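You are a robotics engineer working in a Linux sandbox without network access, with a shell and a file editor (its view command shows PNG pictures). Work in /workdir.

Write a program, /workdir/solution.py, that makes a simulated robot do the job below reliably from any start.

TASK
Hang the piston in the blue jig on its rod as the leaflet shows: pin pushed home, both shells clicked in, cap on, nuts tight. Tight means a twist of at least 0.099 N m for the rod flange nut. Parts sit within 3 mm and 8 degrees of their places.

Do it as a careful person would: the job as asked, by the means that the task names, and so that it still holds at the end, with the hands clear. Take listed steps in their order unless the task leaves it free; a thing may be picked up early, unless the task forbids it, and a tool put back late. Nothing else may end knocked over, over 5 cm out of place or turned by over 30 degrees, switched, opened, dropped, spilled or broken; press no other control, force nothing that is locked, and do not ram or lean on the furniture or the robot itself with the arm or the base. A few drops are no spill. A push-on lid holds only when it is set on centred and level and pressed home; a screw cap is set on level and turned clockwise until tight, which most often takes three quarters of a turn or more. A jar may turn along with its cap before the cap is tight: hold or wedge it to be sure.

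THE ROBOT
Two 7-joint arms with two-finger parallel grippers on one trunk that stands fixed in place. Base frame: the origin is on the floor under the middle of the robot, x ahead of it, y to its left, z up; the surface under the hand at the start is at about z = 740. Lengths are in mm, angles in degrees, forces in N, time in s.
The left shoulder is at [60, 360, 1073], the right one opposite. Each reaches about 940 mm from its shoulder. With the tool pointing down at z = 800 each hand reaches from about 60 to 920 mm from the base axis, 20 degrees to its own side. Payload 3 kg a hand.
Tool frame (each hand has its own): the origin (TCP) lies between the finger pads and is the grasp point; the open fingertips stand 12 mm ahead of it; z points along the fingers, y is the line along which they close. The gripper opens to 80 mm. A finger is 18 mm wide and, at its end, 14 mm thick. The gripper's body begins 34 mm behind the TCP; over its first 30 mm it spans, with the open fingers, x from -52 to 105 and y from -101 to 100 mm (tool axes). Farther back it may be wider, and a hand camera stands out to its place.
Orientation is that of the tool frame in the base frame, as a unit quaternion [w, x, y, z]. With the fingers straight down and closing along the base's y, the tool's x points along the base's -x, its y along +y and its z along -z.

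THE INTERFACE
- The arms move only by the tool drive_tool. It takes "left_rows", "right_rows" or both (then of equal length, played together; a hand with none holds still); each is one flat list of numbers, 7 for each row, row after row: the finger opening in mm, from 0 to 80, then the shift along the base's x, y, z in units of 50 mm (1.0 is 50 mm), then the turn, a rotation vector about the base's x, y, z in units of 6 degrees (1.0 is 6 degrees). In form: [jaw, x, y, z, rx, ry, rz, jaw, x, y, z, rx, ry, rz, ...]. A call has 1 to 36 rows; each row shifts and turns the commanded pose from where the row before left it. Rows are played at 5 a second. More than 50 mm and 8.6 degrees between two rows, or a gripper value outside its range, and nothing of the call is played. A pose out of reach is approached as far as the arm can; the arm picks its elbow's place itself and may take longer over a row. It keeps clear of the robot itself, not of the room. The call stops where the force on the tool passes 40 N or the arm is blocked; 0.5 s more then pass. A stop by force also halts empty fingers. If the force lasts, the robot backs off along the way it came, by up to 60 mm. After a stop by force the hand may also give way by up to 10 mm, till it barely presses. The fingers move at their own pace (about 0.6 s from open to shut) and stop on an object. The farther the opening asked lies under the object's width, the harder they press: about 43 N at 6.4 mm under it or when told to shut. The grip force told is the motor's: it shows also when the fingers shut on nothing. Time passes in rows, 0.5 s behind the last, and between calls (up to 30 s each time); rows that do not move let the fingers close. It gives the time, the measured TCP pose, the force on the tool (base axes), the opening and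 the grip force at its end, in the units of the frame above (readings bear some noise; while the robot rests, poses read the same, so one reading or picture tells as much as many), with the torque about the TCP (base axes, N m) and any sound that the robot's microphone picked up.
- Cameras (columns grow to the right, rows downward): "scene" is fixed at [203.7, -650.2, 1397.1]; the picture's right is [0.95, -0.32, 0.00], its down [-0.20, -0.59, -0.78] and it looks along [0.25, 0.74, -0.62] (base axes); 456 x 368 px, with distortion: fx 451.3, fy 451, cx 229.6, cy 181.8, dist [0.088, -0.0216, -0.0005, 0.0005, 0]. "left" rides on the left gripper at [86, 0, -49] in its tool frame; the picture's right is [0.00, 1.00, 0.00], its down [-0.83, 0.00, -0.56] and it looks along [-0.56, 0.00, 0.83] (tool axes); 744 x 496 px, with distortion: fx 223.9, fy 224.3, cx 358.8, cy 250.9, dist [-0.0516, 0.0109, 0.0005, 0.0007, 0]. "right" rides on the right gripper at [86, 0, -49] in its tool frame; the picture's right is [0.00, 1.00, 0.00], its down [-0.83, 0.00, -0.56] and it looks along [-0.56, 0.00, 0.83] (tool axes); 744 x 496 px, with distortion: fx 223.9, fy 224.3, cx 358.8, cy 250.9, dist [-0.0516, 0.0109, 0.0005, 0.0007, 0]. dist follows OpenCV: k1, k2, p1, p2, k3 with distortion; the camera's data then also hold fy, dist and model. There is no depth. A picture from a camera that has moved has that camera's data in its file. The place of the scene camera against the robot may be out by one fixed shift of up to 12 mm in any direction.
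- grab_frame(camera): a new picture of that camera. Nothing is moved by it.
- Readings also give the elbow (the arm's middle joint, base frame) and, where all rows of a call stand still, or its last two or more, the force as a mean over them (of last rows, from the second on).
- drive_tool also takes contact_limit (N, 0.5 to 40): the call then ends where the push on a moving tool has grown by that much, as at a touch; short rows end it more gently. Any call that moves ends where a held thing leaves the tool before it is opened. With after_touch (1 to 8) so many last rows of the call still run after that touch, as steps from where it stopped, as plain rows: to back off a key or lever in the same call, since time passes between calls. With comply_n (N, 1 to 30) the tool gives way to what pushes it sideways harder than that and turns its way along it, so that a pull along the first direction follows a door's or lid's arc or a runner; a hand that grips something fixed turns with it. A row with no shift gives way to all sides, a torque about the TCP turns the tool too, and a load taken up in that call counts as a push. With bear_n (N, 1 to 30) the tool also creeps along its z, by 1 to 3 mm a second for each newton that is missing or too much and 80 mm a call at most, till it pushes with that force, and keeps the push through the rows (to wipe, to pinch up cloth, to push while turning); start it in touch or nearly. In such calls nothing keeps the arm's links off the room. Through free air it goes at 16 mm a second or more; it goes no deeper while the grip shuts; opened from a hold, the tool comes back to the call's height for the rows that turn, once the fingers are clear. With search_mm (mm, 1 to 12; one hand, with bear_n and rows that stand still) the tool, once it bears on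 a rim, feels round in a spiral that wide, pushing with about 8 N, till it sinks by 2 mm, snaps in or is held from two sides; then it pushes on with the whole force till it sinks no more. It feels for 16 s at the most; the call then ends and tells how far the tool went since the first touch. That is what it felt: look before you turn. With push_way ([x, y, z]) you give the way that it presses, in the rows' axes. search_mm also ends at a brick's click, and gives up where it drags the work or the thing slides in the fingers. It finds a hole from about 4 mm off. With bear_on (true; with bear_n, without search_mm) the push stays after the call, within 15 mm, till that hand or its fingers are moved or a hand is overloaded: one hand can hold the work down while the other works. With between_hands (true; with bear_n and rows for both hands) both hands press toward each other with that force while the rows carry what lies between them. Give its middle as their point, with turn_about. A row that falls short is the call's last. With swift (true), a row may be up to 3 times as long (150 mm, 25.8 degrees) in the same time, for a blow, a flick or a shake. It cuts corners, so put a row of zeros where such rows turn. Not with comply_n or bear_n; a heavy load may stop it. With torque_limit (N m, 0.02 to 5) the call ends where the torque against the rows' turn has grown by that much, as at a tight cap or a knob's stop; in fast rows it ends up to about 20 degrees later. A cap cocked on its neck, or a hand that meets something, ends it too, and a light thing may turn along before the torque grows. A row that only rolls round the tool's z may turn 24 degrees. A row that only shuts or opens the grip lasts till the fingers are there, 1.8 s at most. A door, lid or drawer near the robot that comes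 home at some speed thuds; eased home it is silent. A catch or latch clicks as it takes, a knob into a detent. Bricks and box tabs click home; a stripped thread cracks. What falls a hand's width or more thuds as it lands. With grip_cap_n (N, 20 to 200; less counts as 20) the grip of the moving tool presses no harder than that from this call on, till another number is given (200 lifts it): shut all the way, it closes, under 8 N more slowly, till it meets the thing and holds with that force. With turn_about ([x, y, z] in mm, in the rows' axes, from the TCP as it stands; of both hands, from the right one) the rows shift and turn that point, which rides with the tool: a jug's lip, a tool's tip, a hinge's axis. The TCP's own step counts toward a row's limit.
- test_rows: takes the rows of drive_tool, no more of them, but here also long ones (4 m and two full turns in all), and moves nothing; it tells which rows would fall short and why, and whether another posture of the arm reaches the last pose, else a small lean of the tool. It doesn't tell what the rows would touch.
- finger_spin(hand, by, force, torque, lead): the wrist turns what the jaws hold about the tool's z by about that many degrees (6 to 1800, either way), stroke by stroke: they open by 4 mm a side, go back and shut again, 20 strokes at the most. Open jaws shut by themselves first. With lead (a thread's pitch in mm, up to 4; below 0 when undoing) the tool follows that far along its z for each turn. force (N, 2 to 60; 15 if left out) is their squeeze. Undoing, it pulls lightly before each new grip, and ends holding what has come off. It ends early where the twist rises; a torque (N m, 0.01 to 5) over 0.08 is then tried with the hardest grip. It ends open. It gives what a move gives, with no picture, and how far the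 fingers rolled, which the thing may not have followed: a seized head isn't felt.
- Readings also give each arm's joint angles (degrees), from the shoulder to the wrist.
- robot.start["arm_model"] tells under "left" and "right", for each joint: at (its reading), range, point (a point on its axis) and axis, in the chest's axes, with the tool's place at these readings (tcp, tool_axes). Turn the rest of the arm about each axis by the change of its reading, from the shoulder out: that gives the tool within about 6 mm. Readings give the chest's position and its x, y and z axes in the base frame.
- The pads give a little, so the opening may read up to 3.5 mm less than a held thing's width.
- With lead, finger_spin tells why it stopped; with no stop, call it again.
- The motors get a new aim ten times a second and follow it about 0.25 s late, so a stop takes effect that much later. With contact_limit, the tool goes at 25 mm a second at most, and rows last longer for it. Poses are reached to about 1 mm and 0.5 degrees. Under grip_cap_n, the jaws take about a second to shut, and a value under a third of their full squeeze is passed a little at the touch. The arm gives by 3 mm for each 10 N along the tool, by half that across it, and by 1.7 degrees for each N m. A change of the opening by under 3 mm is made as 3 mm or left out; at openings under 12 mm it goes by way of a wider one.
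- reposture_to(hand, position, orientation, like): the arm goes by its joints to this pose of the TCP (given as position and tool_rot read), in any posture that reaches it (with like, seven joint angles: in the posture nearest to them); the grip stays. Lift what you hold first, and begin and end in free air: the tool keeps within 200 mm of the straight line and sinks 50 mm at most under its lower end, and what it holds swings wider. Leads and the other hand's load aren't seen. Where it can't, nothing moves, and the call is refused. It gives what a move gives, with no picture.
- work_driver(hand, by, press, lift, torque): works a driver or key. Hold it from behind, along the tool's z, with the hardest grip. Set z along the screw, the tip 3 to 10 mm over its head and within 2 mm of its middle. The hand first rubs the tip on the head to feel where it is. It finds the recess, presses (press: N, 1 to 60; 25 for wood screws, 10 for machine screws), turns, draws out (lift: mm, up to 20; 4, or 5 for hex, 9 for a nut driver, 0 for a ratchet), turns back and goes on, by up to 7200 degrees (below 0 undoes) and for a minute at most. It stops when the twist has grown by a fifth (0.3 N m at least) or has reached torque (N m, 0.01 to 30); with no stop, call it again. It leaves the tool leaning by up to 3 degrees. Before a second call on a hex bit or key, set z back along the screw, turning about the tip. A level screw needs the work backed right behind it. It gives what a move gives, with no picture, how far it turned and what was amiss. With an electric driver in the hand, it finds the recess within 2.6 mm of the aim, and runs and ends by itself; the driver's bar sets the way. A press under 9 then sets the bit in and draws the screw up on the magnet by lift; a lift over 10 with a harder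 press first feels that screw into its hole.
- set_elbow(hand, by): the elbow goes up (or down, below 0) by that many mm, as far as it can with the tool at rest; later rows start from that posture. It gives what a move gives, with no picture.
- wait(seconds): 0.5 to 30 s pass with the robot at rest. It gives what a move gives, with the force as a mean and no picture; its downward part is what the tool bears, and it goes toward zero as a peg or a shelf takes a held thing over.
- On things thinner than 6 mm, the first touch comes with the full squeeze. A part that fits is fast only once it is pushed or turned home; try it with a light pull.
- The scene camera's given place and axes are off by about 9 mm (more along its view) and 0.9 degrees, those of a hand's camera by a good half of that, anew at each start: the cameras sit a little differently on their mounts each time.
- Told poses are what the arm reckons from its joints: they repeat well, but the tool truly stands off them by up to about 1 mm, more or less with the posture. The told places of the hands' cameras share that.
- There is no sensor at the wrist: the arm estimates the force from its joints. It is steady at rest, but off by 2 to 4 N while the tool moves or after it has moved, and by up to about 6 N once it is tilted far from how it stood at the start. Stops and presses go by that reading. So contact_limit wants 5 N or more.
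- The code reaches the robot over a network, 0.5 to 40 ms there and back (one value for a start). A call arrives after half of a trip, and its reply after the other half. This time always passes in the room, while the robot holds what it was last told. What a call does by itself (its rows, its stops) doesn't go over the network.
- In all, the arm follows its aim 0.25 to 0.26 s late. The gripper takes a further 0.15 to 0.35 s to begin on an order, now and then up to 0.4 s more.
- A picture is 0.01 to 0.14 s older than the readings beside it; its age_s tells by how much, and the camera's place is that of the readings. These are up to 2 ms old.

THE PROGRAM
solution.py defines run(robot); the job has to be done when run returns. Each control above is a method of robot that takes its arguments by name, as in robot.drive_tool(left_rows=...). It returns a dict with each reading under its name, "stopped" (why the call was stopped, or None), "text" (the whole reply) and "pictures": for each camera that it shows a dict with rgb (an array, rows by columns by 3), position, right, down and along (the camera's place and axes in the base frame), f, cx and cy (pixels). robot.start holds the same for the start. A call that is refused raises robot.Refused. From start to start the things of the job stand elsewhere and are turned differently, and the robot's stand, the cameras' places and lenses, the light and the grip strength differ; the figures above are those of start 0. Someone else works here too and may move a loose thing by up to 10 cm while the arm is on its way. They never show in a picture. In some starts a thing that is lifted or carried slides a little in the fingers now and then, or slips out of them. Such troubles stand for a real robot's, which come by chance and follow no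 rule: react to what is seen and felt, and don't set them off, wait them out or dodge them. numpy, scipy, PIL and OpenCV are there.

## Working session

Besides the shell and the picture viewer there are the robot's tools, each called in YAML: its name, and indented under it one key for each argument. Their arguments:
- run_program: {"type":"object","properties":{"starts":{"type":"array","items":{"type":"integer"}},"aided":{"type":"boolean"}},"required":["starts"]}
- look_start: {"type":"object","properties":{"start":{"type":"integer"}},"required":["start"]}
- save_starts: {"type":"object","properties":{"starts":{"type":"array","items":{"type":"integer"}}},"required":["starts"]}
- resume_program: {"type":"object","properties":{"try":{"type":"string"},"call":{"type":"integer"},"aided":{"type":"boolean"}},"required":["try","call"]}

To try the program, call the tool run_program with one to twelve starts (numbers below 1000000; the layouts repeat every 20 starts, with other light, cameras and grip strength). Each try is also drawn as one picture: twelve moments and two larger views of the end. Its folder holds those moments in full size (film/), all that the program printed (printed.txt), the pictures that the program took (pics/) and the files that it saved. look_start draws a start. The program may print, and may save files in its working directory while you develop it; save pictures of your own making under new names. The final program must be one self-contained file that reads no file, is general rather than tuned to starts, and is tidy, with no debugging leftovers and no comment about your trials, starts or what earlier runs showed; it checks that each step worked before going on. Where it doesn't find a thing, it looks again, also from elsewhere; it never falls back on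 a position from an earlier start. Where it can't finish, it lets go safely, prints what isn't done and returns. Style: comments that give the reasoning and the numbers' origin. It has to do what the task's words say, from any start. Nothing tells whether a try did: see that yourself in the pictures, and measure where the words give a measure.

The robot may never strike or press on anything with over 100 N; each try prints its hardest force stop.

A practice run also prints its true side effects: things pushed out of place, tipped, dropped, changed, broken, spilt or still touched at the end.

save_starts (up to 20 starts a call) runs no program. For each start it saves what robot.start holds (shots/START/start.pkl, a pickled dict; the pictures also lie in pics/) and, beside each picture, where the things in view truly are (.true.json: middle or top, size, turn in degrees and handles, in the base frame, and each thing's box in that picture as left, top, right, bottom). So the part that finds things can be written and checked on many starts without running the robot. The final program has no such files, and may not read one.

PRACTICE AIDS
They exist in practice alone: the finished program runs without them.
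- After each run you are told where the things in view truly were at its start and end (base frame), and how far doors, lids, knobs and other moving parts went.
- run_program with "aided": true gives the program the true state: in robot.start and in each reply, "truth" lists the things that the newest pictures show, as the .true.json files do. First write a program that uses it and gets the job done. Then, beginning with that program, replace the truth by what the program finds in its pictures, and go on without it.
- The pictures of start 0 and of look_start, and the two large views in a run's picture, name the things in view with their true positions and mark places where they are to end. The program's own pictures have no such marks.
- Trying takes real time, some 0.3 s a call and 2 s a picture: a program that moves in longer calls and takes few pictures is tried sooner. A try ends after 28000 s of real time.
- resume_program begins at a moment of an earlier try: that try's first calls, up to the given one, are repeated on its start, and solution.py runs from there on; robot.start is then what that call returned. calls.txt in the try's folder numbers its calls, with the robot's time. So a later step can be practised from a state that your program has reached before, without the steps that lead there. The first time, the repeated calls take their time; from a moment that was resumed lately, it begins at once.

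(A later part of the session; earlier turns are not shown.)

View /workdir/dev/v1.png

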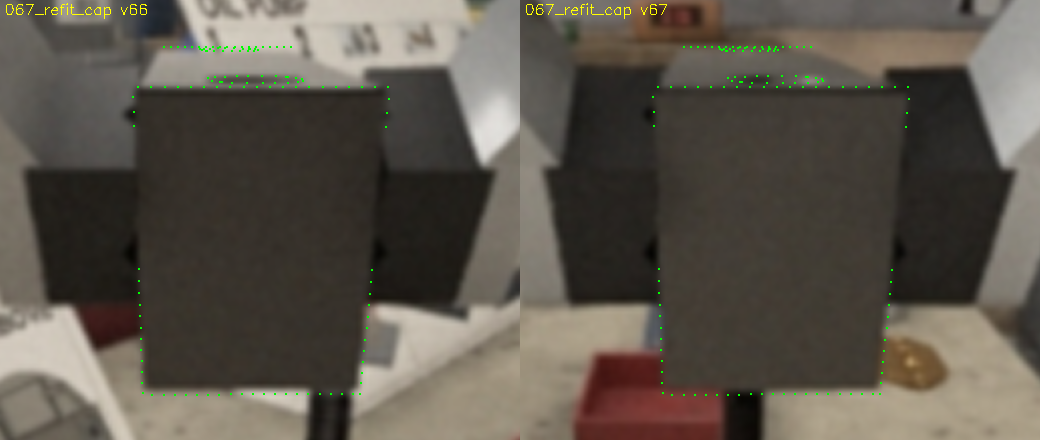

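View /workdir/dev/v2.png

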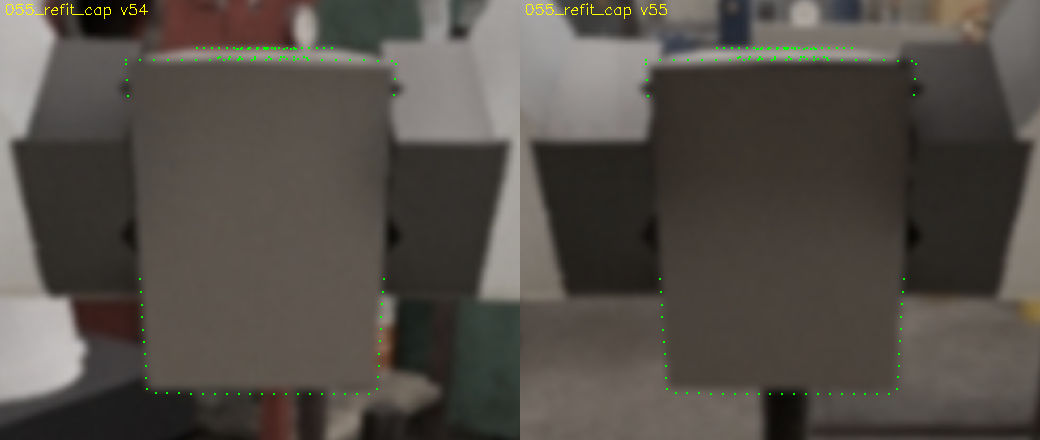

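```bash
cd /workdir && sed -n 280,332p src/h_hands.py; cat src/b_models.py; cat dev/wrap.py
```

```text
                tools = np.array([shift(-back, 0, 0) @ tool for back in range(0, 300, 20)])
                postures, strain = arm.chain.reach(pose(2 * UP) @ tools)
                free = np.isfinite(strain) & (room.for_hand(tools, 80, 80) > 5)
                self.travel(arm, tools[np.argmax(free & (postures[:, 3] > 45))])
                views.append(arm.look())
        return views

    def look_around(self, point):
        """Pictures of a place from three sides, as near as there is room for."""
        views = []
        for heading in (0, 75, -75):
            tools, costs = [], []
            # A far place can only be seen from a hand that leans out, and so at a slant.
            for off, tilt, distance in product((0, -25, 25), (25, 5, -8, -25), (190, 250, 320)):
                aimed = with_camera_at(point, heading + off, tilt)
                along = aimed[:3, :3] @ (-0.56, 0, 0.83)
                tools.append(pose(-distance * along) @ aimed)
                costs.append(distance / 60 + abs(off) / 30 + max(-tilt, 0) / 8)
            option = self.easiest(self.scene.room(), np.array(tools), self.either(costs), 80, 80)
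            if option:
                self.spread(option.arm, 80)
                self.travel(option.arm, option.tool, option.posture)
                views.append(option.arm.look())
        return views

    def find(self, part):
        """Look for a lost part: in its seat, where it was lost, and all over the work place.

        From afar a small part shows faintly and other things may pass for it. So the likeliest
        places are seen from near, till one find is sure; else the best of them is taken.
        """
        scene, finds = self.scene, {0.0: None}

        def look(point, half, guess=None):
            if max(finds) < SURE:
                views, part.body = self.look_around(point), guess
                if merit := scene.locate(part, views, point, (half, half)):
                    finds[merit] = part.body
                part.body = None

        if part.lost_over_seat:
            look(np.r_[part.last[:2], part.seat.at(0)[2, 3]], 150)
        if part.last is not None:
            look(np.r_[part.last[:2], scene.floor + 10], 150)
        if max(finds) < SURE:
            scene.take_stock(self.survey())
            part.body, points = None, []
            for body in part.hunches:
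                point = apply(body.T, part.solid.middle)
                if len(points) < 3 and all(norm(point - other) > 50 for other in points):
                    points.append(point)
                    look(point, 60, body)
        part.body = finds[max(finds)]


# ---------------------------------------------------------------------------------------------
# The things of the job. Their sizes were measured in close pictures from several sides.
# In each part's frame x runs along its bore and z points up as it is fitted.
# ---------------------------------------------------------------------------------------------

BORE_HEIGHT = 43.0      # the piston's pin bore over the bench
ROD_LENGTH = 112.0      # small end to big end, centre to centre
SADDLE = 22.5           # radius of the big end's bore, and of the shells' backs
LINING = 20.4           # a shell's inner radius
STUD_Y, STUD_LENGTH = 30.0, 38.5
CAP_HEIGHT, NUT_HEIGHT, PIN_LENGTH = 28.0, 12.0, 56.0
BOSS_FACE = 30.0        # from the piston's axis to the outer faces of its bosses


def jig_solid():
    """Origin on the bench under the piston's axis."""
    post = np.array([[39.7, 10], [49, 10], [49, 151.8], [43, 151.8], [39.7, 147.7]])
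    bolts = [Prism(2, 10, 13, circle(5, (x, y), 8), drawn=False)
             for x in (-45, 45) for y in (-55, 55)]
    return Solid(Prism(2, 1.5, 10, rect(-55.1, 55.1, -65.1, 65.1), floor=True),
                 Prism(0, -8, 8, post), Prism(0, -8, 8, post * (-1, 1)),
                 Prism(2, 10, 18, circle(38.3, n=20), drawn=False), *bolts, grain=7)


def piston_solid():
    """Crown down; origin in the middle of the pin bore."""
    boss = np.vstack([arc(14.3, 0, 180, 11), [[-16, -15], [16, -15]]]), circle(9.2, n=20)
    skirt = np.vstack([arc(36, 44.3, 135.7, 9), arc(32.3, 135.7, 44.3, 9)])
    webs = [Prism(2, -15, 14, rect(x - 1.5, x + 1.5, y - 6, y + 6), drawn=False)
            for x in (-23.5, 23.5) for y in (-20, 20)]
    return Solid(Prism(0, 12, BOSS_FACE, *boss), Prism(0, -BOSS_FACE, -12, *boss),
                 Prism(2, -15, 23, skirt), Prism(2, -15, 23, -skirt),
                 Prism(2, -31, -14.5, circle(36, n=20), drawn=False), *webs, grain=7)


def rod_solid():
    """Origin in the small end."""
    top = ROD_LENGTH
    fork = mirrored(np.vstack([arc(SADDLE, -90, 0, 7, (0, top)), [
        [38.5, top], [38.5, top - 20], [21.3, top - 26.7], [11.3, top - 42]]]))
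    flange = np.array([[11.3, top - 42], [8.1, 11], [5.6, 12.3], [8.8, top - 42]])
    web = mirrored([[10, top - 42], [7, 11.5]])
    studs = [Prism(2, top, top + STUD_LENGTH - 1, circle(3.8, (0, y), 16))
             for y in (-STUD_Y, STUD_Y)]
    return Solid(Prism(0, -11, 11, fork), Prism(0, -10.7, 10.7, circle(13.5), circle(9.3)),
                 Prism(0, -7, 7, flange), Prism(0, -7, 7, flange * (-1, 1)),
                 Prism(0, -2, 2, web, drawn=False), *studs, grain=7)


def cap_solid():
    """Origin in the middle of its joint face."""
    side = mirrored(np.vstack([arc(SADDLE, 90, 0, 7), [[38.5, 0], [38.5, CAP_HEIGHT]]]))
    rims = [np.c_[circle(4.7, (0, y), 16), np.full(16, z)]
            for y in (-STUD_Y, STUD_Y) for z in (0, CAP_HEIGHT)]
    return Solid(Prism(0, -11, 11, side), grain=6,
                 lines=np.vstack([np.stack([rim, np.roll(rim, 1, 0)], 1) for rim in rims]))


def board_solid():
    """Origin on the bench under its middle; two V cradles at its -y end, pin rails at +y."""
    wedge = np.array([[4, 8], [26, 8], [26, 22]])
    cradles = [Prism(0, x - 5, x + 5, wedge * (s, 1) + (-35, 0))
               for x in (-22, 22) for s in (-1, 1)]
    rails = [Prism(2, 8, 13, rect(-15, 15, y - 1.5, y + 1.5), drawn=False, floor=True)
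             for y in (29, 51)]
    return Solid(Prism(2, 0.5, 8, rect(-40, 40, -75, 75), floor=True), *cradles, *rails, grain=7)


def leaflet_solid():
    """Origin on the bench under its foot. Its rim and the frame printed in it are matched."""
    rim = np.array([[151, -210, 265], [0, -210, 3], [0, 210, 3], [151, 210, 265]])
    printed = np.array([[139, -203, 244], [3.5, -203, 9], [3.5, 203, 9], [139, 203, 244]])
    stand = Prism(1, -209, 209, np.array([[1, 0], [190, 0], [160, 265], [153, 265]]), drawn=False)
    return Solid(stand, grain=20,
                 lines=np.vstack([np.stack([c[:-1], c[1:]], 1) for c in (rim, printed)]))


def shell_solid(side):
    """Origin on its axis, hollow side up (side 1) or down. Its ends stop 2 degrees short."""
    wall = np.vstack([arc(SADDLE - 0.1, -178, -2, 13), arc(LINING, -2, -178, 13)])
    return Solid(Prism(0, -9, 9, wall * side))


JIG, PISTON, ROD, CAP = jig_solid(), piston_solid(), rod_solid(), cap_solid()
BOARD, LEAFLET, SHELL = board_solid(), leaflet_solid(), shell_solid(1)
PIN_ON_BOARD = shift(0, 40, 17)
TRAY = Solid(Prism(2, 0, 30, rect(-55, 55, -60, 60), rect(-52, 52, -57, 57)), grain=10)
# The next work place along the bench, seen from the jig: a leaflet, a jig and flat parts.
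NEIGHBOUR = Solid(Prism(2, 0, 270, rect(200, 420, -800, -405), drawn=False),
                  Prism(2, 0, 140, rect(-100, 200, -700, -530), drawn=False),
                  Prism(2, 0, 8, rect(-210, -90, -700, -490), drawn=False), grain=30)
# A rod or cap that has fallen over the jig may have come to stand or hang anywhere in this space.
OVER_JIG = Solid(Prism(2, 60, 235, circle(75, n=16), drawn=False), grain=10)
PIN = Solid(Prism(0, -27.7, 27.7, circle(8.9), circle(5.3)), grain=7)
# A nut's origin is in the middle of its flange's face. Along y it measures 13 mm between the
# jaws and when it lies on its side, though that is where its hexagon shows two corners.
NUT = Solid(Prism(2, 2.7, NUT_HEIGHT, arc(7.4, 30, 330, 6), circle(4, n=16)),
            Prism(2, 0, 2.7, circle(7.6, n=16), circle(4, n=16)))
NUT.skin = Prism(2, 0, NUT_HEIGHT, circle(7.4, n=6)).skin(6)


def hand_solid(opening):
    """The fingers and the front of the gripper in the tool frame, as things that hide others."""
    finger = np.array([[-0.5, 10], [14.5, 10], [15, -7], [26.5, -22], [26.5, -34], [8.5, -34],
                       [8.5, -20], [14, -19], [7, -7], [-0.5, -7]]) + (opening / 2, 0)
    return Solid(*[Prism(0, -9.5, 9.5, finger * (s, 1), drawn=False) for s in (-1, 1)],
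                 Prism(2, -60, -33, rect(-25, 25, -104, 104), drawn=False))


def pad_solid(opening):
    """The sharp borders of the dark finger pads, in the tool frame."""
    far, toe = (-8.45, 7.9, -5.8), (7.5, 9.45, 10.15)
    lines = np.array([(far, (8.45, 8.05, -5.6)), (far, (-8.45, 0.5, -5.8)),
                      (toe, (8.45, 9.15, -5.6)), (toe, (7.5, 0.5, 10.15))]) + (0, opening / 2, 0)
    return Solid(lines=np.vstack([lines, lines * (1, -1, 1)]))


# ======== dev logging (not part of the final program) ========
import pickle, time, functools, traceback
np.set_printoptions(suppress=True, precision=1, linewidth=200)
_LOG = open('log.txt', 'w'); _S = {'call': 0, 'truth': {}, 'depth': 0, 'n': 0, 't': 0}
def log(*a): print(' ' * _S['depth'] + ' '.join(str(x) for x in a), file=_LOG, flush=True)
def _p(T): return '%s' % T[:3, 3].round(1).tolist()
def _tilt(T): return 'tilt %.0f yaw %.0f' % (angle(T[:3, 2], (0, 0, -1)), np.degrees(np.arctan2(-T[1, 0], -T[0, 0])))
_NAMES = {'rod': 'connecting rod', 'cap': 'rod cap', 'pin': 'wrist pin', 'copper shell': 'copper bearing shell', 'silver shell': 'silver bearing shell', 'first nut': 'nut', 'second nut': 'nut', 'piston': 'piston'}
def _true(name, p):
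    c = [t for t in _S['truth'] if t['name'].endswith(_NAMES[name])]
    if not c: return ''
    t = min(c, key=lambda t: norm(np.array(t['centre']) - p))
    return 'TRUE-est %s tilt %s yaw %s' % ((np.array(t['centre']) - p).round(1).tolist(), t['tilt'], t['yaw'])
def _mid(b): return (b.solid.skin.min(0) + b.solid.skin.max(0)) / 2
def _wrap(cls, name, after=None, before=None):
    f = getattr(cls, name)
    @functools.wraps(f)
    def g(*a, **k):
        if before: log(before(*a, **k))
        _S['depth'] += bool(before); t = time.process_time()
        try: r = f(*a, **k)
        finally: _S['depth'] -= bool(before)
        if after:
            x = after(r, *a, **k); dt = time.process_time() - t
            if x: log(x, '(cpu %.0fs)' % dt if dt > 2 else '')
        return r
    setattr(cls, name, g)
_call = Arm.call
def _call2(self, control, **k):
    _S['call'] += 1; err = ''
    try: err = x = _call(self, control, **k); err = x * x.startswith('refused'); return x
    except Setback as e: err = 'SETBACK ' + str(e); raise
    finally:
        r = self.readings; h = self.side
        opt = {a: b for a, b in k.items() if not a.endswith('_rows') and a not in ('hand', 'position', 'orientation', 'like', 'push_way')}
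        extra = {a: (r[a] if a == 'fingers rolled' else r.pop(a)) for a in list(r) if not a.startswith(('left', 'right', 'chest', 'text', 'pictures', 'stopped', 'truth', 'time', 'stops so', 'arm_model'))}
        log('#%d t%.0f %s %s%s' % (_S['call'], r['time'], h[0], control[:5], opt or ''), _p(self.tool), 'w', self.width, 'F', r[h + '_wrist_force'], 'J', self.joints.round().astype(int).tolist(),
            ('like %s' % np.round(k['like']).astype(int).tolist()) if 'like' in k and np.abs(self.joints - k['like']).max() > 5 else '', (r['stopped'] or '')[:(50 if 'as much as' in (r['stopped'] or '') else 300)], extra or '', err)
Arm.call = _call2
class _Robot:
    def __init__(s, r): s.r = r; s.start = r.start; s.Refused = r.Refused
    def __getattr__(s, n): return getattr(s.r, n)
    def grab_frame(s, **k):
        x = s.r.grab_frame(**k); _S['call'] += 1; _S['truth'] = x.get('truth', []); _S['pic'] = x['pictures'][k['camera']]; return x
_look = Arm.look
def _look2(self):
    v = _look(self); _S['n'] += 1; v.n = _S['n']
    cv2.imwrite('v%03d.jpg' % v.n, _S['pic']['rgb'][:, :, ::-1], [1, 98, cv2.IMWRITE_JPEG_SAMPLING_FACTOR, cv2.IMWRITE_JPEG_SAMPLING_FACTOR_444])
    pickle.dump(dict(pic={k: x for k, x in _S['pic'].items() if k != 'rgb'}, tool=v.tool, opening=v.opening, mount=self.mount.T, side=self.side, truth=_S['truth']), open('v%03d.pkl' % v.n, 'wb'))
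    log('view', v.n); return v
Arm.look = _look2
def _dump(tag, views, bodies, scene):
    names = {id(b): n for n, b in scene.fixed.items()}; names.update({id(p.body): p.name for p in scene.loose})
    def pack(b): return (names.get(id(b), '?'), b.T, b.held, [(p.axis, p.lo, p.hi, p.loops, p.drawn, p.floor) for p in b.solid.prisms], b.solid.lines, b.prior, b.frame, b.pivot)
    pickle.dump(dict(views=[v.n for v in views], bodies=[pack(b) for b in bodies if b], others=[pack(b) for b in scene.bodies(*bodies)]), open('s%03d_%s.pkl' % (views[-1].n, tag.replace(' ', '_')), 'wb'))
def _located(r, self, part, views, centre, half):
    _dump('loc_' + part.name, views, [part.body], self)
    if not r: return 'locate %s half %s: NONE %s' % (part.name, half, _true(part.name, np.array(centre)))
    b = part.body; m = apply(b.T, _mid(b))
    return 'locate %s half %s: %s up %s score %.2f %s %s' % (part.name, half, m.round(1).tolist(), b.T[2, :3].round(2).tolist(), b.score, 'LEAN' * bool(b.prior[2] == 5), _true(part.name, m))
_wrap(Scene, 'locate', _located)
_wrap(Scene, 'calibrate', lambda r, s, v: 'calibrate %s jig %s piston %s %.2f %.2f mounts %s' % (r, _p(s.fixed['jig'].T), _p(s.fixed['piston'].T), s.fixed['jig'].score, s.fixed['piston'].score, [x.mount.offset() for x in (v[0], v[-1])]))
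_wrap(Scene, 'find_fixtures', lambda r, s, v: 'fixtures %s' % [(n, _p(b.T), round(b.score, 2)) for n, b in s.fixed.items() if n in ('leaflet', 'tray', 'board')])
_refit = refit
def refit(body, views, screens, nudges=(), masks=None, rounds=1):
    b = _refit(body, views, screens, nudges, masks, rounds)
    if masks: return b
    if b.held and len(nudges): log('slid? %.2f' % b.score, (apply(b.T, b.pivot) - apply(body.T, body.pivot)).round(1).tolist(), turn_of(b.T @ inv(body.T))[1].round()); return b
    d = inv(body.T) @ b.T
    T = b.placed(views[-1]); nm = {id(PISTON): 'piston', id(ROD): 'rod', id(CAP): 'cap', id(PIN): 'pin', id(NUT): 'first nut'}.get(id(b.solid), 'rod' if len(b.solid.prisms) > 7 else 'cap' if len(b.solid.prisms) == 2 else 'copper shell')
    mid = {'rod': (0, 0, 68.5), 'piston': (0, 0, -4)}.get(nm, _mid(b)); m = apply(T, mid)
    if nm == 'copper shell': nm = min(('copper shell', 'silver shell'), key=lambda n: min([norm(np.array(t['centre']) - m) for t in _S['truth'] if t['name'].endswith(_NAMES[n])] + [999]))
    log('refit', nm, 'held' * b.held, 'score %.2f' % b.score, 'moved', (apply(b.T, b.pivot) - apply(body.T, body.pivot)).round(1).tolist(), turn_of(b.T @ inv(body.T)).round(1).tolist(), 'at', m.round(1).tolist(), _true(nm, m))
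    _dump('refit_' + nm + '_held' * b.held, views, [b, body], _S['scene']); return b
for _n in ('survey', 'look_around'): _wrap(Hands, _n, before=lambda *a, n=_n: n.upper())
_wrap(Hands, 'pick', before=lambda s, p, o: 'PICK %s %s grip %d open %.0f cost %.1f %s %s' % (p.name, o.arm.side, o.index // len(p.kind.twins), o.opened, o.cost, _p(o.tool), _tilt(o.tool)))
_wrap(Hands, 'approach', before=lambda s, p, r: 'APPROACH %s to_go %s' % (p.name, r.to_go))
_wrap(Hands, 'drag', before=lambda s, p, r: 'DRAG %s' % p.name)
_wrap(Hands, 'put_down', before=lambda s, a: 'PUT DOWN %s' % a.part.name)
_wrap(Hands, 'plan_drop', lambda r, *a: 'drop cost %.1f at %s tool %s up %s' % (r[0].cost, _p(r[1]), _tilt(r[0].tool), r[2].T[2, :3].round(2).tolist()))
_wrap(Hands, 'choose', lambda r, s, p, *a: 'CHOSE to %s: %s #%d cost %.1f %s %s' % (p, r.arm.side, r.index, r.cost, _p(r.tool), _tilt(r.tool)))
_wrap(Hands, 'hop', lambda r, s, a, g, q: None if r else 'HOP FAILED to %s %s' % (_p(g), _tilt(g)))
for _n in ('look_over', 'make_room', 'fit_rod', 'fit_pin', 'fit_copper', 'fit_silver', 'fit_cap', 'fit_nut', 'square_up', 'stand_back', 'line_up'): _wrap(Job, _n, before=lambda *a, n=_n: '=== ' + n)
_print = print
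def print(*a, **k):
    _print(*a, **k)
    if 'file' not in k: log('PRINT', *a)
def run(robot):
    r = _Robot(robot)
    if RESUME:
        R = pickle.loads(bytes.fromhex(RESUME)); r.start = dict(robot.start, arm_model=R['arm_model']); r.start.update(R['chest'])
        r.start['pictures'] = {s: robot.grab_frame(camera=s)['pictures'][s] for s in ('left', 'right')}
    job = Job(r); _S['scene'] = sc = job.scene; t = time.process_time()
    if RESUME:
        sc.floor = 740.; parts = {p.name: p for p in sc.loose}; sc.loose = [parts[n] for n in R['loose']]
        for name, T, held, prisms, lines, prior, frame, pivot in R['bodies']:
            b = Body(Solid(*[Prism(a, lo, hi, *map(np.array, loops), drawn=dr, floor=fl) for a, lo, hi, loops, dr, fl in prisms], lines=lines), np.array(T), prior, np.array(frame), pivot); b.score = 0.5
            if name in R['loose']:
                if name == 'cap' and len(prisms) > 1: parts[name].solid = b.solid
                b.solid = parts[name].solid; parts[name].body = b
            else:
                b.solid = {'jig': JIG, 'piston': PISTON, 'board': BOARD, 'tray': TRAY, 'leaflet': LEAFLET, 'neighbour': NEIGHBOUR}.get(name, b.solid); sc.fixed[name] = b
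        for a in job.hands.arms: a.mount.T = np.array(R['mounts'][a.side]); a.jaw = a.width
        for n, p in R['last'].items(): parts[n].last = np.array(p, float); parts[n].body = None
        job.steps = job.steps[R['step']:]
    if STEPS: job.steps = job.steps[:STEPS] + job.steps[-1:]
    try: job.run()
    except Exception: print(traceback.format_exc()[-700:])
    print('calls %d views %d time %.0f cpu %.0f' % (_S['call'], _S['n'], job.hands.arms[0].readings['time'], time.process_time() - t))
STEPS = 0; RESUME = None
```

```bash
cd /workdir && cat src/a_geom.py
```

```text
"""Hang the piston that stands in the blue jig on its connecting rod.

The leaflet's order: rod into the piston, pin in from the robot's side, copper shell into the
rod, silver shell into the cap, cap onto the studs, two flange nuts.

Everything is found with the hand cameras, by matching the edges of small solid models. A part
that does not lie in a way from which it can be fitted, as at the start or after a slip, is
turned over on the bench till it does. Lengths are in mm, angles in degrees, forces in N.
"""

from collections import deque, namedtuple
from contextlib import contextmanager
from copy import copy
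from functools import cached_property, partial
from itertools import islice, product

import cv2
import numpy as np
from scipy import ndimage
from scipy.spatial import cKDTree
from scipy.spatial.transform import Rotation

# ---------------------------------------------------------------------------------------------
# Poses, as 4 x 4 matrices
# ---------------------------------------------------------------------------------------------


def turn(vector):
    return Rotation.from_rotvec(np.radians(np.asarray(vector, float))).as_matrix()


def turn_of(T):
    return np.degrees(Rotation.from_matrix(T[..., :3, :3]).as_rotvec())


def pose(p=(0, 0, 0), R=np.eye(3)):
    T = np.eye(4)
    T[:3, :3], T[:3, 3] = R[:3, :3], p
    return T


def shift(x, y, z):
    return pose((x, y, z))


def rx(a):
    return pose(R=turn((a, 0, 0)))


def ry(a):
    return pose(R=turn((0, a, 0)))


def rz(a):
    return pose(R=turn((0, 0, a)))


def squared(M):
    """The rotation nearest to a matrix of rounded axes."""
    u, _, v = np.linalg.svd(np.asarray(M, float))
    return u @ v


inv = np.linalg.inv


def apply(T, P):
    return np.asarray(P, float) @ T[:3, :3].T + T[:3, 3]


def apply_all(Ts, P):
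    """The points P under each of the poses Ts."""
    return P @ Ts[:, :3, :3].transpose(0, 2, 1) + Ts[:, None, :3, 3]


def norm(v):
    return np.linalg.norm(v, axis=-1)


def unit(v):
    return np.asarray(v, float) / np.maximum(norm(v), 1e-9)[..., None]


def angle(u, v):
    return float(np.degrees(np.arccos(np.clip(unit(u) @ unit(v), -1, 1))))


def gap(A, B):
    """Distance and angle between two poses."""
    return float(norm(A[:3, 3] - B[:3, 3])), float(norm(turn_of(inv(A) @ B)))


def between(A, B, step=12.0, swing=5.0):
    """Poses along the straight, evenly turning way from A to B, without A."""
    distance, turned = gap(A, B)
    count = int(np.ceil(max(distance / step, turned / swing, 1)))
    d, w = B[:3, 3] - A[:3, 3], turn_of(B @ inv(A))
    return np.array([pose(A[:3, 3] + s * d, turn(s * w) @ A[:3, :3])
                     for s in np.arange(1, count + 1) / count])


# ---------------------------------------------------------------------------------------------
# Solids: unions of prisms, with their edges, their skin and an exact test of what they hide
# ---------------------------------------------------------------------------------------------


def arc(r, a0, a1, n, centre=(0, 0)):
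    a = np.radians(np.linspace(a0, a1, n))
    return np.c_[r * np.cos(a), r * np.sin(a)] + centre


def circle(r, centre=(0, 0), n=24):
    return arc(r, 0, 360, n + 1, centre)[:-1]


def rect(u0, u1, v0, v1):
    return np.array([[u0, v0], [u1, v0], [u1, v1], [u0, v1]], float)


def mirrored(half):
    """A closed outline from its half at u >= 0."""
    half = np.asarray(half, float)
    other = half[::-1] * (-1, 1)
    return np.vstack([half, other[np.abs(other[:, 0]) > 1e-6]])


def spaced(lo, hi, step):
    """Numbers from lo to hi, both included, at most step apart."""
    return np.linspace(lo, hi, int(np.ceil(norm(np.atleast_1d(hi - lo)) / step)) + 1)


class Prism:
    """Closed flat loops (an outline, then holes) drawn along one axis from lo to hi.

    The loops' coordinates are (y, z) along x, (x, z) along y and (x, y) along z. A prism that
    is not drawn has no edges to match; it still hides things and is in the way. A floor is one
    on which parts may lie.
    """

    def __init__(self, axis, lo, hi, *loops, drawn=True, floor=False):
        self.axis, self.lo, self.hi, self.loops = axis, lo, hi, loops
        self.drawn, self.floor = drawn, floor
        self.plane = [i for i in range(3) if i != axis]
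        self.a = np.vstack(loops).astype(float)
        self.b = np.vstack([np.roll(loop, -1, 0) for loop in loops]).astype(float)
        self.before = np.vstack([np.roll(loop, 1, 0) for loop in loops]).astype(float)

    def lift(self, flat, level):
        P = np.empty((len(flat), 3))
        P[:, self.plane], P[:, self.axis] = flat, level
        return P

    def moved(self, d):
        return Prism(self.axis, self.lo + d[self.axis], self.hi + d[self.axis],
                     *[loop + d[self.plane] for loop in self.loops], drawn=self.drawn)

    def faces(self):
        """The corners of the two end faces, and of all the side faces."""
        lo, hi = (self.lift(self.a, level) for level in (self.lo, self.hi))
        sides = np.stack([lo, self.lift(self.b, self.lo), self.lift(self.b, self.hi), hi], 1)
        return np.stack([lo, hi])[:, :len(self.loops[0])], sides

    def edges(self):
        """Ends of all edges, and the normals of the two faces at a smooth one (else zeros)."""
        n1, n2 = (unit(d[:, ::-1] * (1, -1)) for d in (self.a - self.before, self.b - self.a))
        smooth = ((n1 * n2).sum(1) > np.cos(np.radians(24)))[:, None]
        none = np.zeros((2 * len(self.a), 3))
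        lo, hi = self.lift(self.a, self.lo), self.lift(self.a, self.hi)
        return (np.vstack([lo, hi, lo]),
                np.vstack([self.lift(self.b, self.lo), self.lift(self.b, self.hi), hi]),
                np.vstack([none, self.lift(n1 * smooth, 0)]),
                np.vstack([none, self.lift(n2 * smooth, 0)]))

    def skin(self, step):
        """Points about step apart all over the prism."""
        rim = np.vstack([spaced(a, b, step)[:-1] for a, b in zip(self.a, self.b)])
        grid = np.meshgrid(*[spaced(u.min(), u.max(), step) for u in self.a.T])
        grid = np.stack(grid, -1).reshape(-1, 2)
        face = grid[self.contains(grid)]
        return np.vstack([self.lift(rim, level) for level in spaced(self.lo, self.hi, step)]
                         + [self.lift(face, level) for level in (self.lo, self.hi)])

    def contains(self, flat):
        a, b = self.a, self.b
        u, v = flat[:, :1], flat[:, 1:]
        spans = (a[:, 1] > v) != (b[:, 1] > v)
        at = a[:, 0] + (v - a[:, 1]) * (b[:, 0] - a[:, 0]) / (b[:, 1] - a[:, 1] + 1e-12)
        return (spans & (at > u)).sum(1) % 2 == 1

    def blocks(self, P, eye):
        """Which of the straight lines from the points P to the eye pass through the prism."""
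        d = eye - P
        d = np.where(np.abs(d) < 1e-9, 1e-9, d)
        box = [self.lift(self.a.min(0)[None], self.lo), self.lift(self.a.max(0)[None], self.hi)]
        ta, tb = (box[0] - P) / d, (box[1] - P) / d
        t0 = np.maximum(np.minimum(ta, tb).max(1) - 1e-6, 0)
        t1 = np.minimum(np.maximum(ta, tb).min(1) + 1e-6, 1)
        out = t0 < t1
        i = np.flatnonzero(out)
        if len(i):
            s = (P[i] + d[i] * t0[i, None])[:, self.plane]
            r = (d[i] * (t1 - t0)[i, None])[:, self.plane]
            e, w = self.b - self.a, self.a - s[:, None]
            det = r[:, :1] * e[:, 1] - r[:, 1:] * e[:, 0] + 1e-15
            on_ray = (w[..., 0] * e[:, 1] - w[..., 1] * e[:, 0]) / det
            on_edge = (w[..., 0] * r[:, 1:] - w[..., 1] * r[:, :1]) / det
            crosses = (on_ray > 0) & (on_ray < 1) & (on_edge >= 0) & (on_edge <= 1)
            out[i] = crosses.any(1) | self.contains(s)
        return out


class Solid:
    """Prisms, and perhaps bare lines (pairs of ends) that are matched besides their edges."""

    def __init__(self, *prisms, lines=(), grain=5.0):
        self.prisms, self.grain = prisms, grain
        self.lines = np.array(lines, float).reshape(-1, 2, 3)
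        a, b = self.lines.transpose(1, 0, 2)
        parts = [p.edges() for p in prisms if p.drawn] + [(a, b, 0 * a, 0 * a)]
        self.a, self.b, self.n1, self.n2 = (np.vstack(x) for x in zip(*parts))

    @cached_property
    def skin(self):
        return np.vstack([p.skin(self.grain) for p in self.prisms])

    @cached_property
    def middle(self):
        return (self.a.min(0) + self.a.max(0)) / 2

    @cached_property
    def radius(self):
        return norm(self.a - self.middle).max()

    def joined(self, other, d=(0, 0, 0)):
        """This solid with another one, whose origin comes to lie at d."""
        d = np.array(d, float)
        return Solid(*self.prisms, *[p.moved(d) for p in other.prisms], grain=self.grain,
                     lines=np.vstack([self.lines, other.lines + d]))

    def grounded(self, T):
        """The pose with T's turn in which the solid stands on z = 0, its middle over the origin."""
        x, y, _ = apply(T, self.middle)
        return shift(-x, -y, -apply(T, self.skin)[:, 2].min()) @ T

    def hides(self, P, eye):
        """P and the eye in the solid's own frame; a point on its surface does not hide itself."""
        P = P + 0.5 * unit(eye - P)
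        out = np.zeros(len(P), bool)
        for prism in self.prisms:
            i = np.flatnonzero(~out)
            out[i] = prism.blocks(P[i], eye)
        return out

    def outline(self, eye, step, phase=0.5):
        """Points step apart on the edges that are seen from the eye, and the edges' directions."""
        view = eye - self.a
        shown = (self.n1 * view).sum(1) * (self.n2 * view).sum(1) <= 0
        length = norm(self.b - self.a) * shown
        ends = np.cumsum(length)
        s = np.arange(step * phase, ends[-1], step)
        i = np.searchsorted(ends, s)
        along = unit(self.b[i] - self.a[i])
        P = self.b[i] - along * (ends[i] - s)[:, None]
        # An edge that points at the eye is only a dot in the picture.
        keep = ~self.hides(P, eye) & (np.abs((along * unit(eye - P)).sum(1)) < 0.96)
        return P[keep], along[keep]
```

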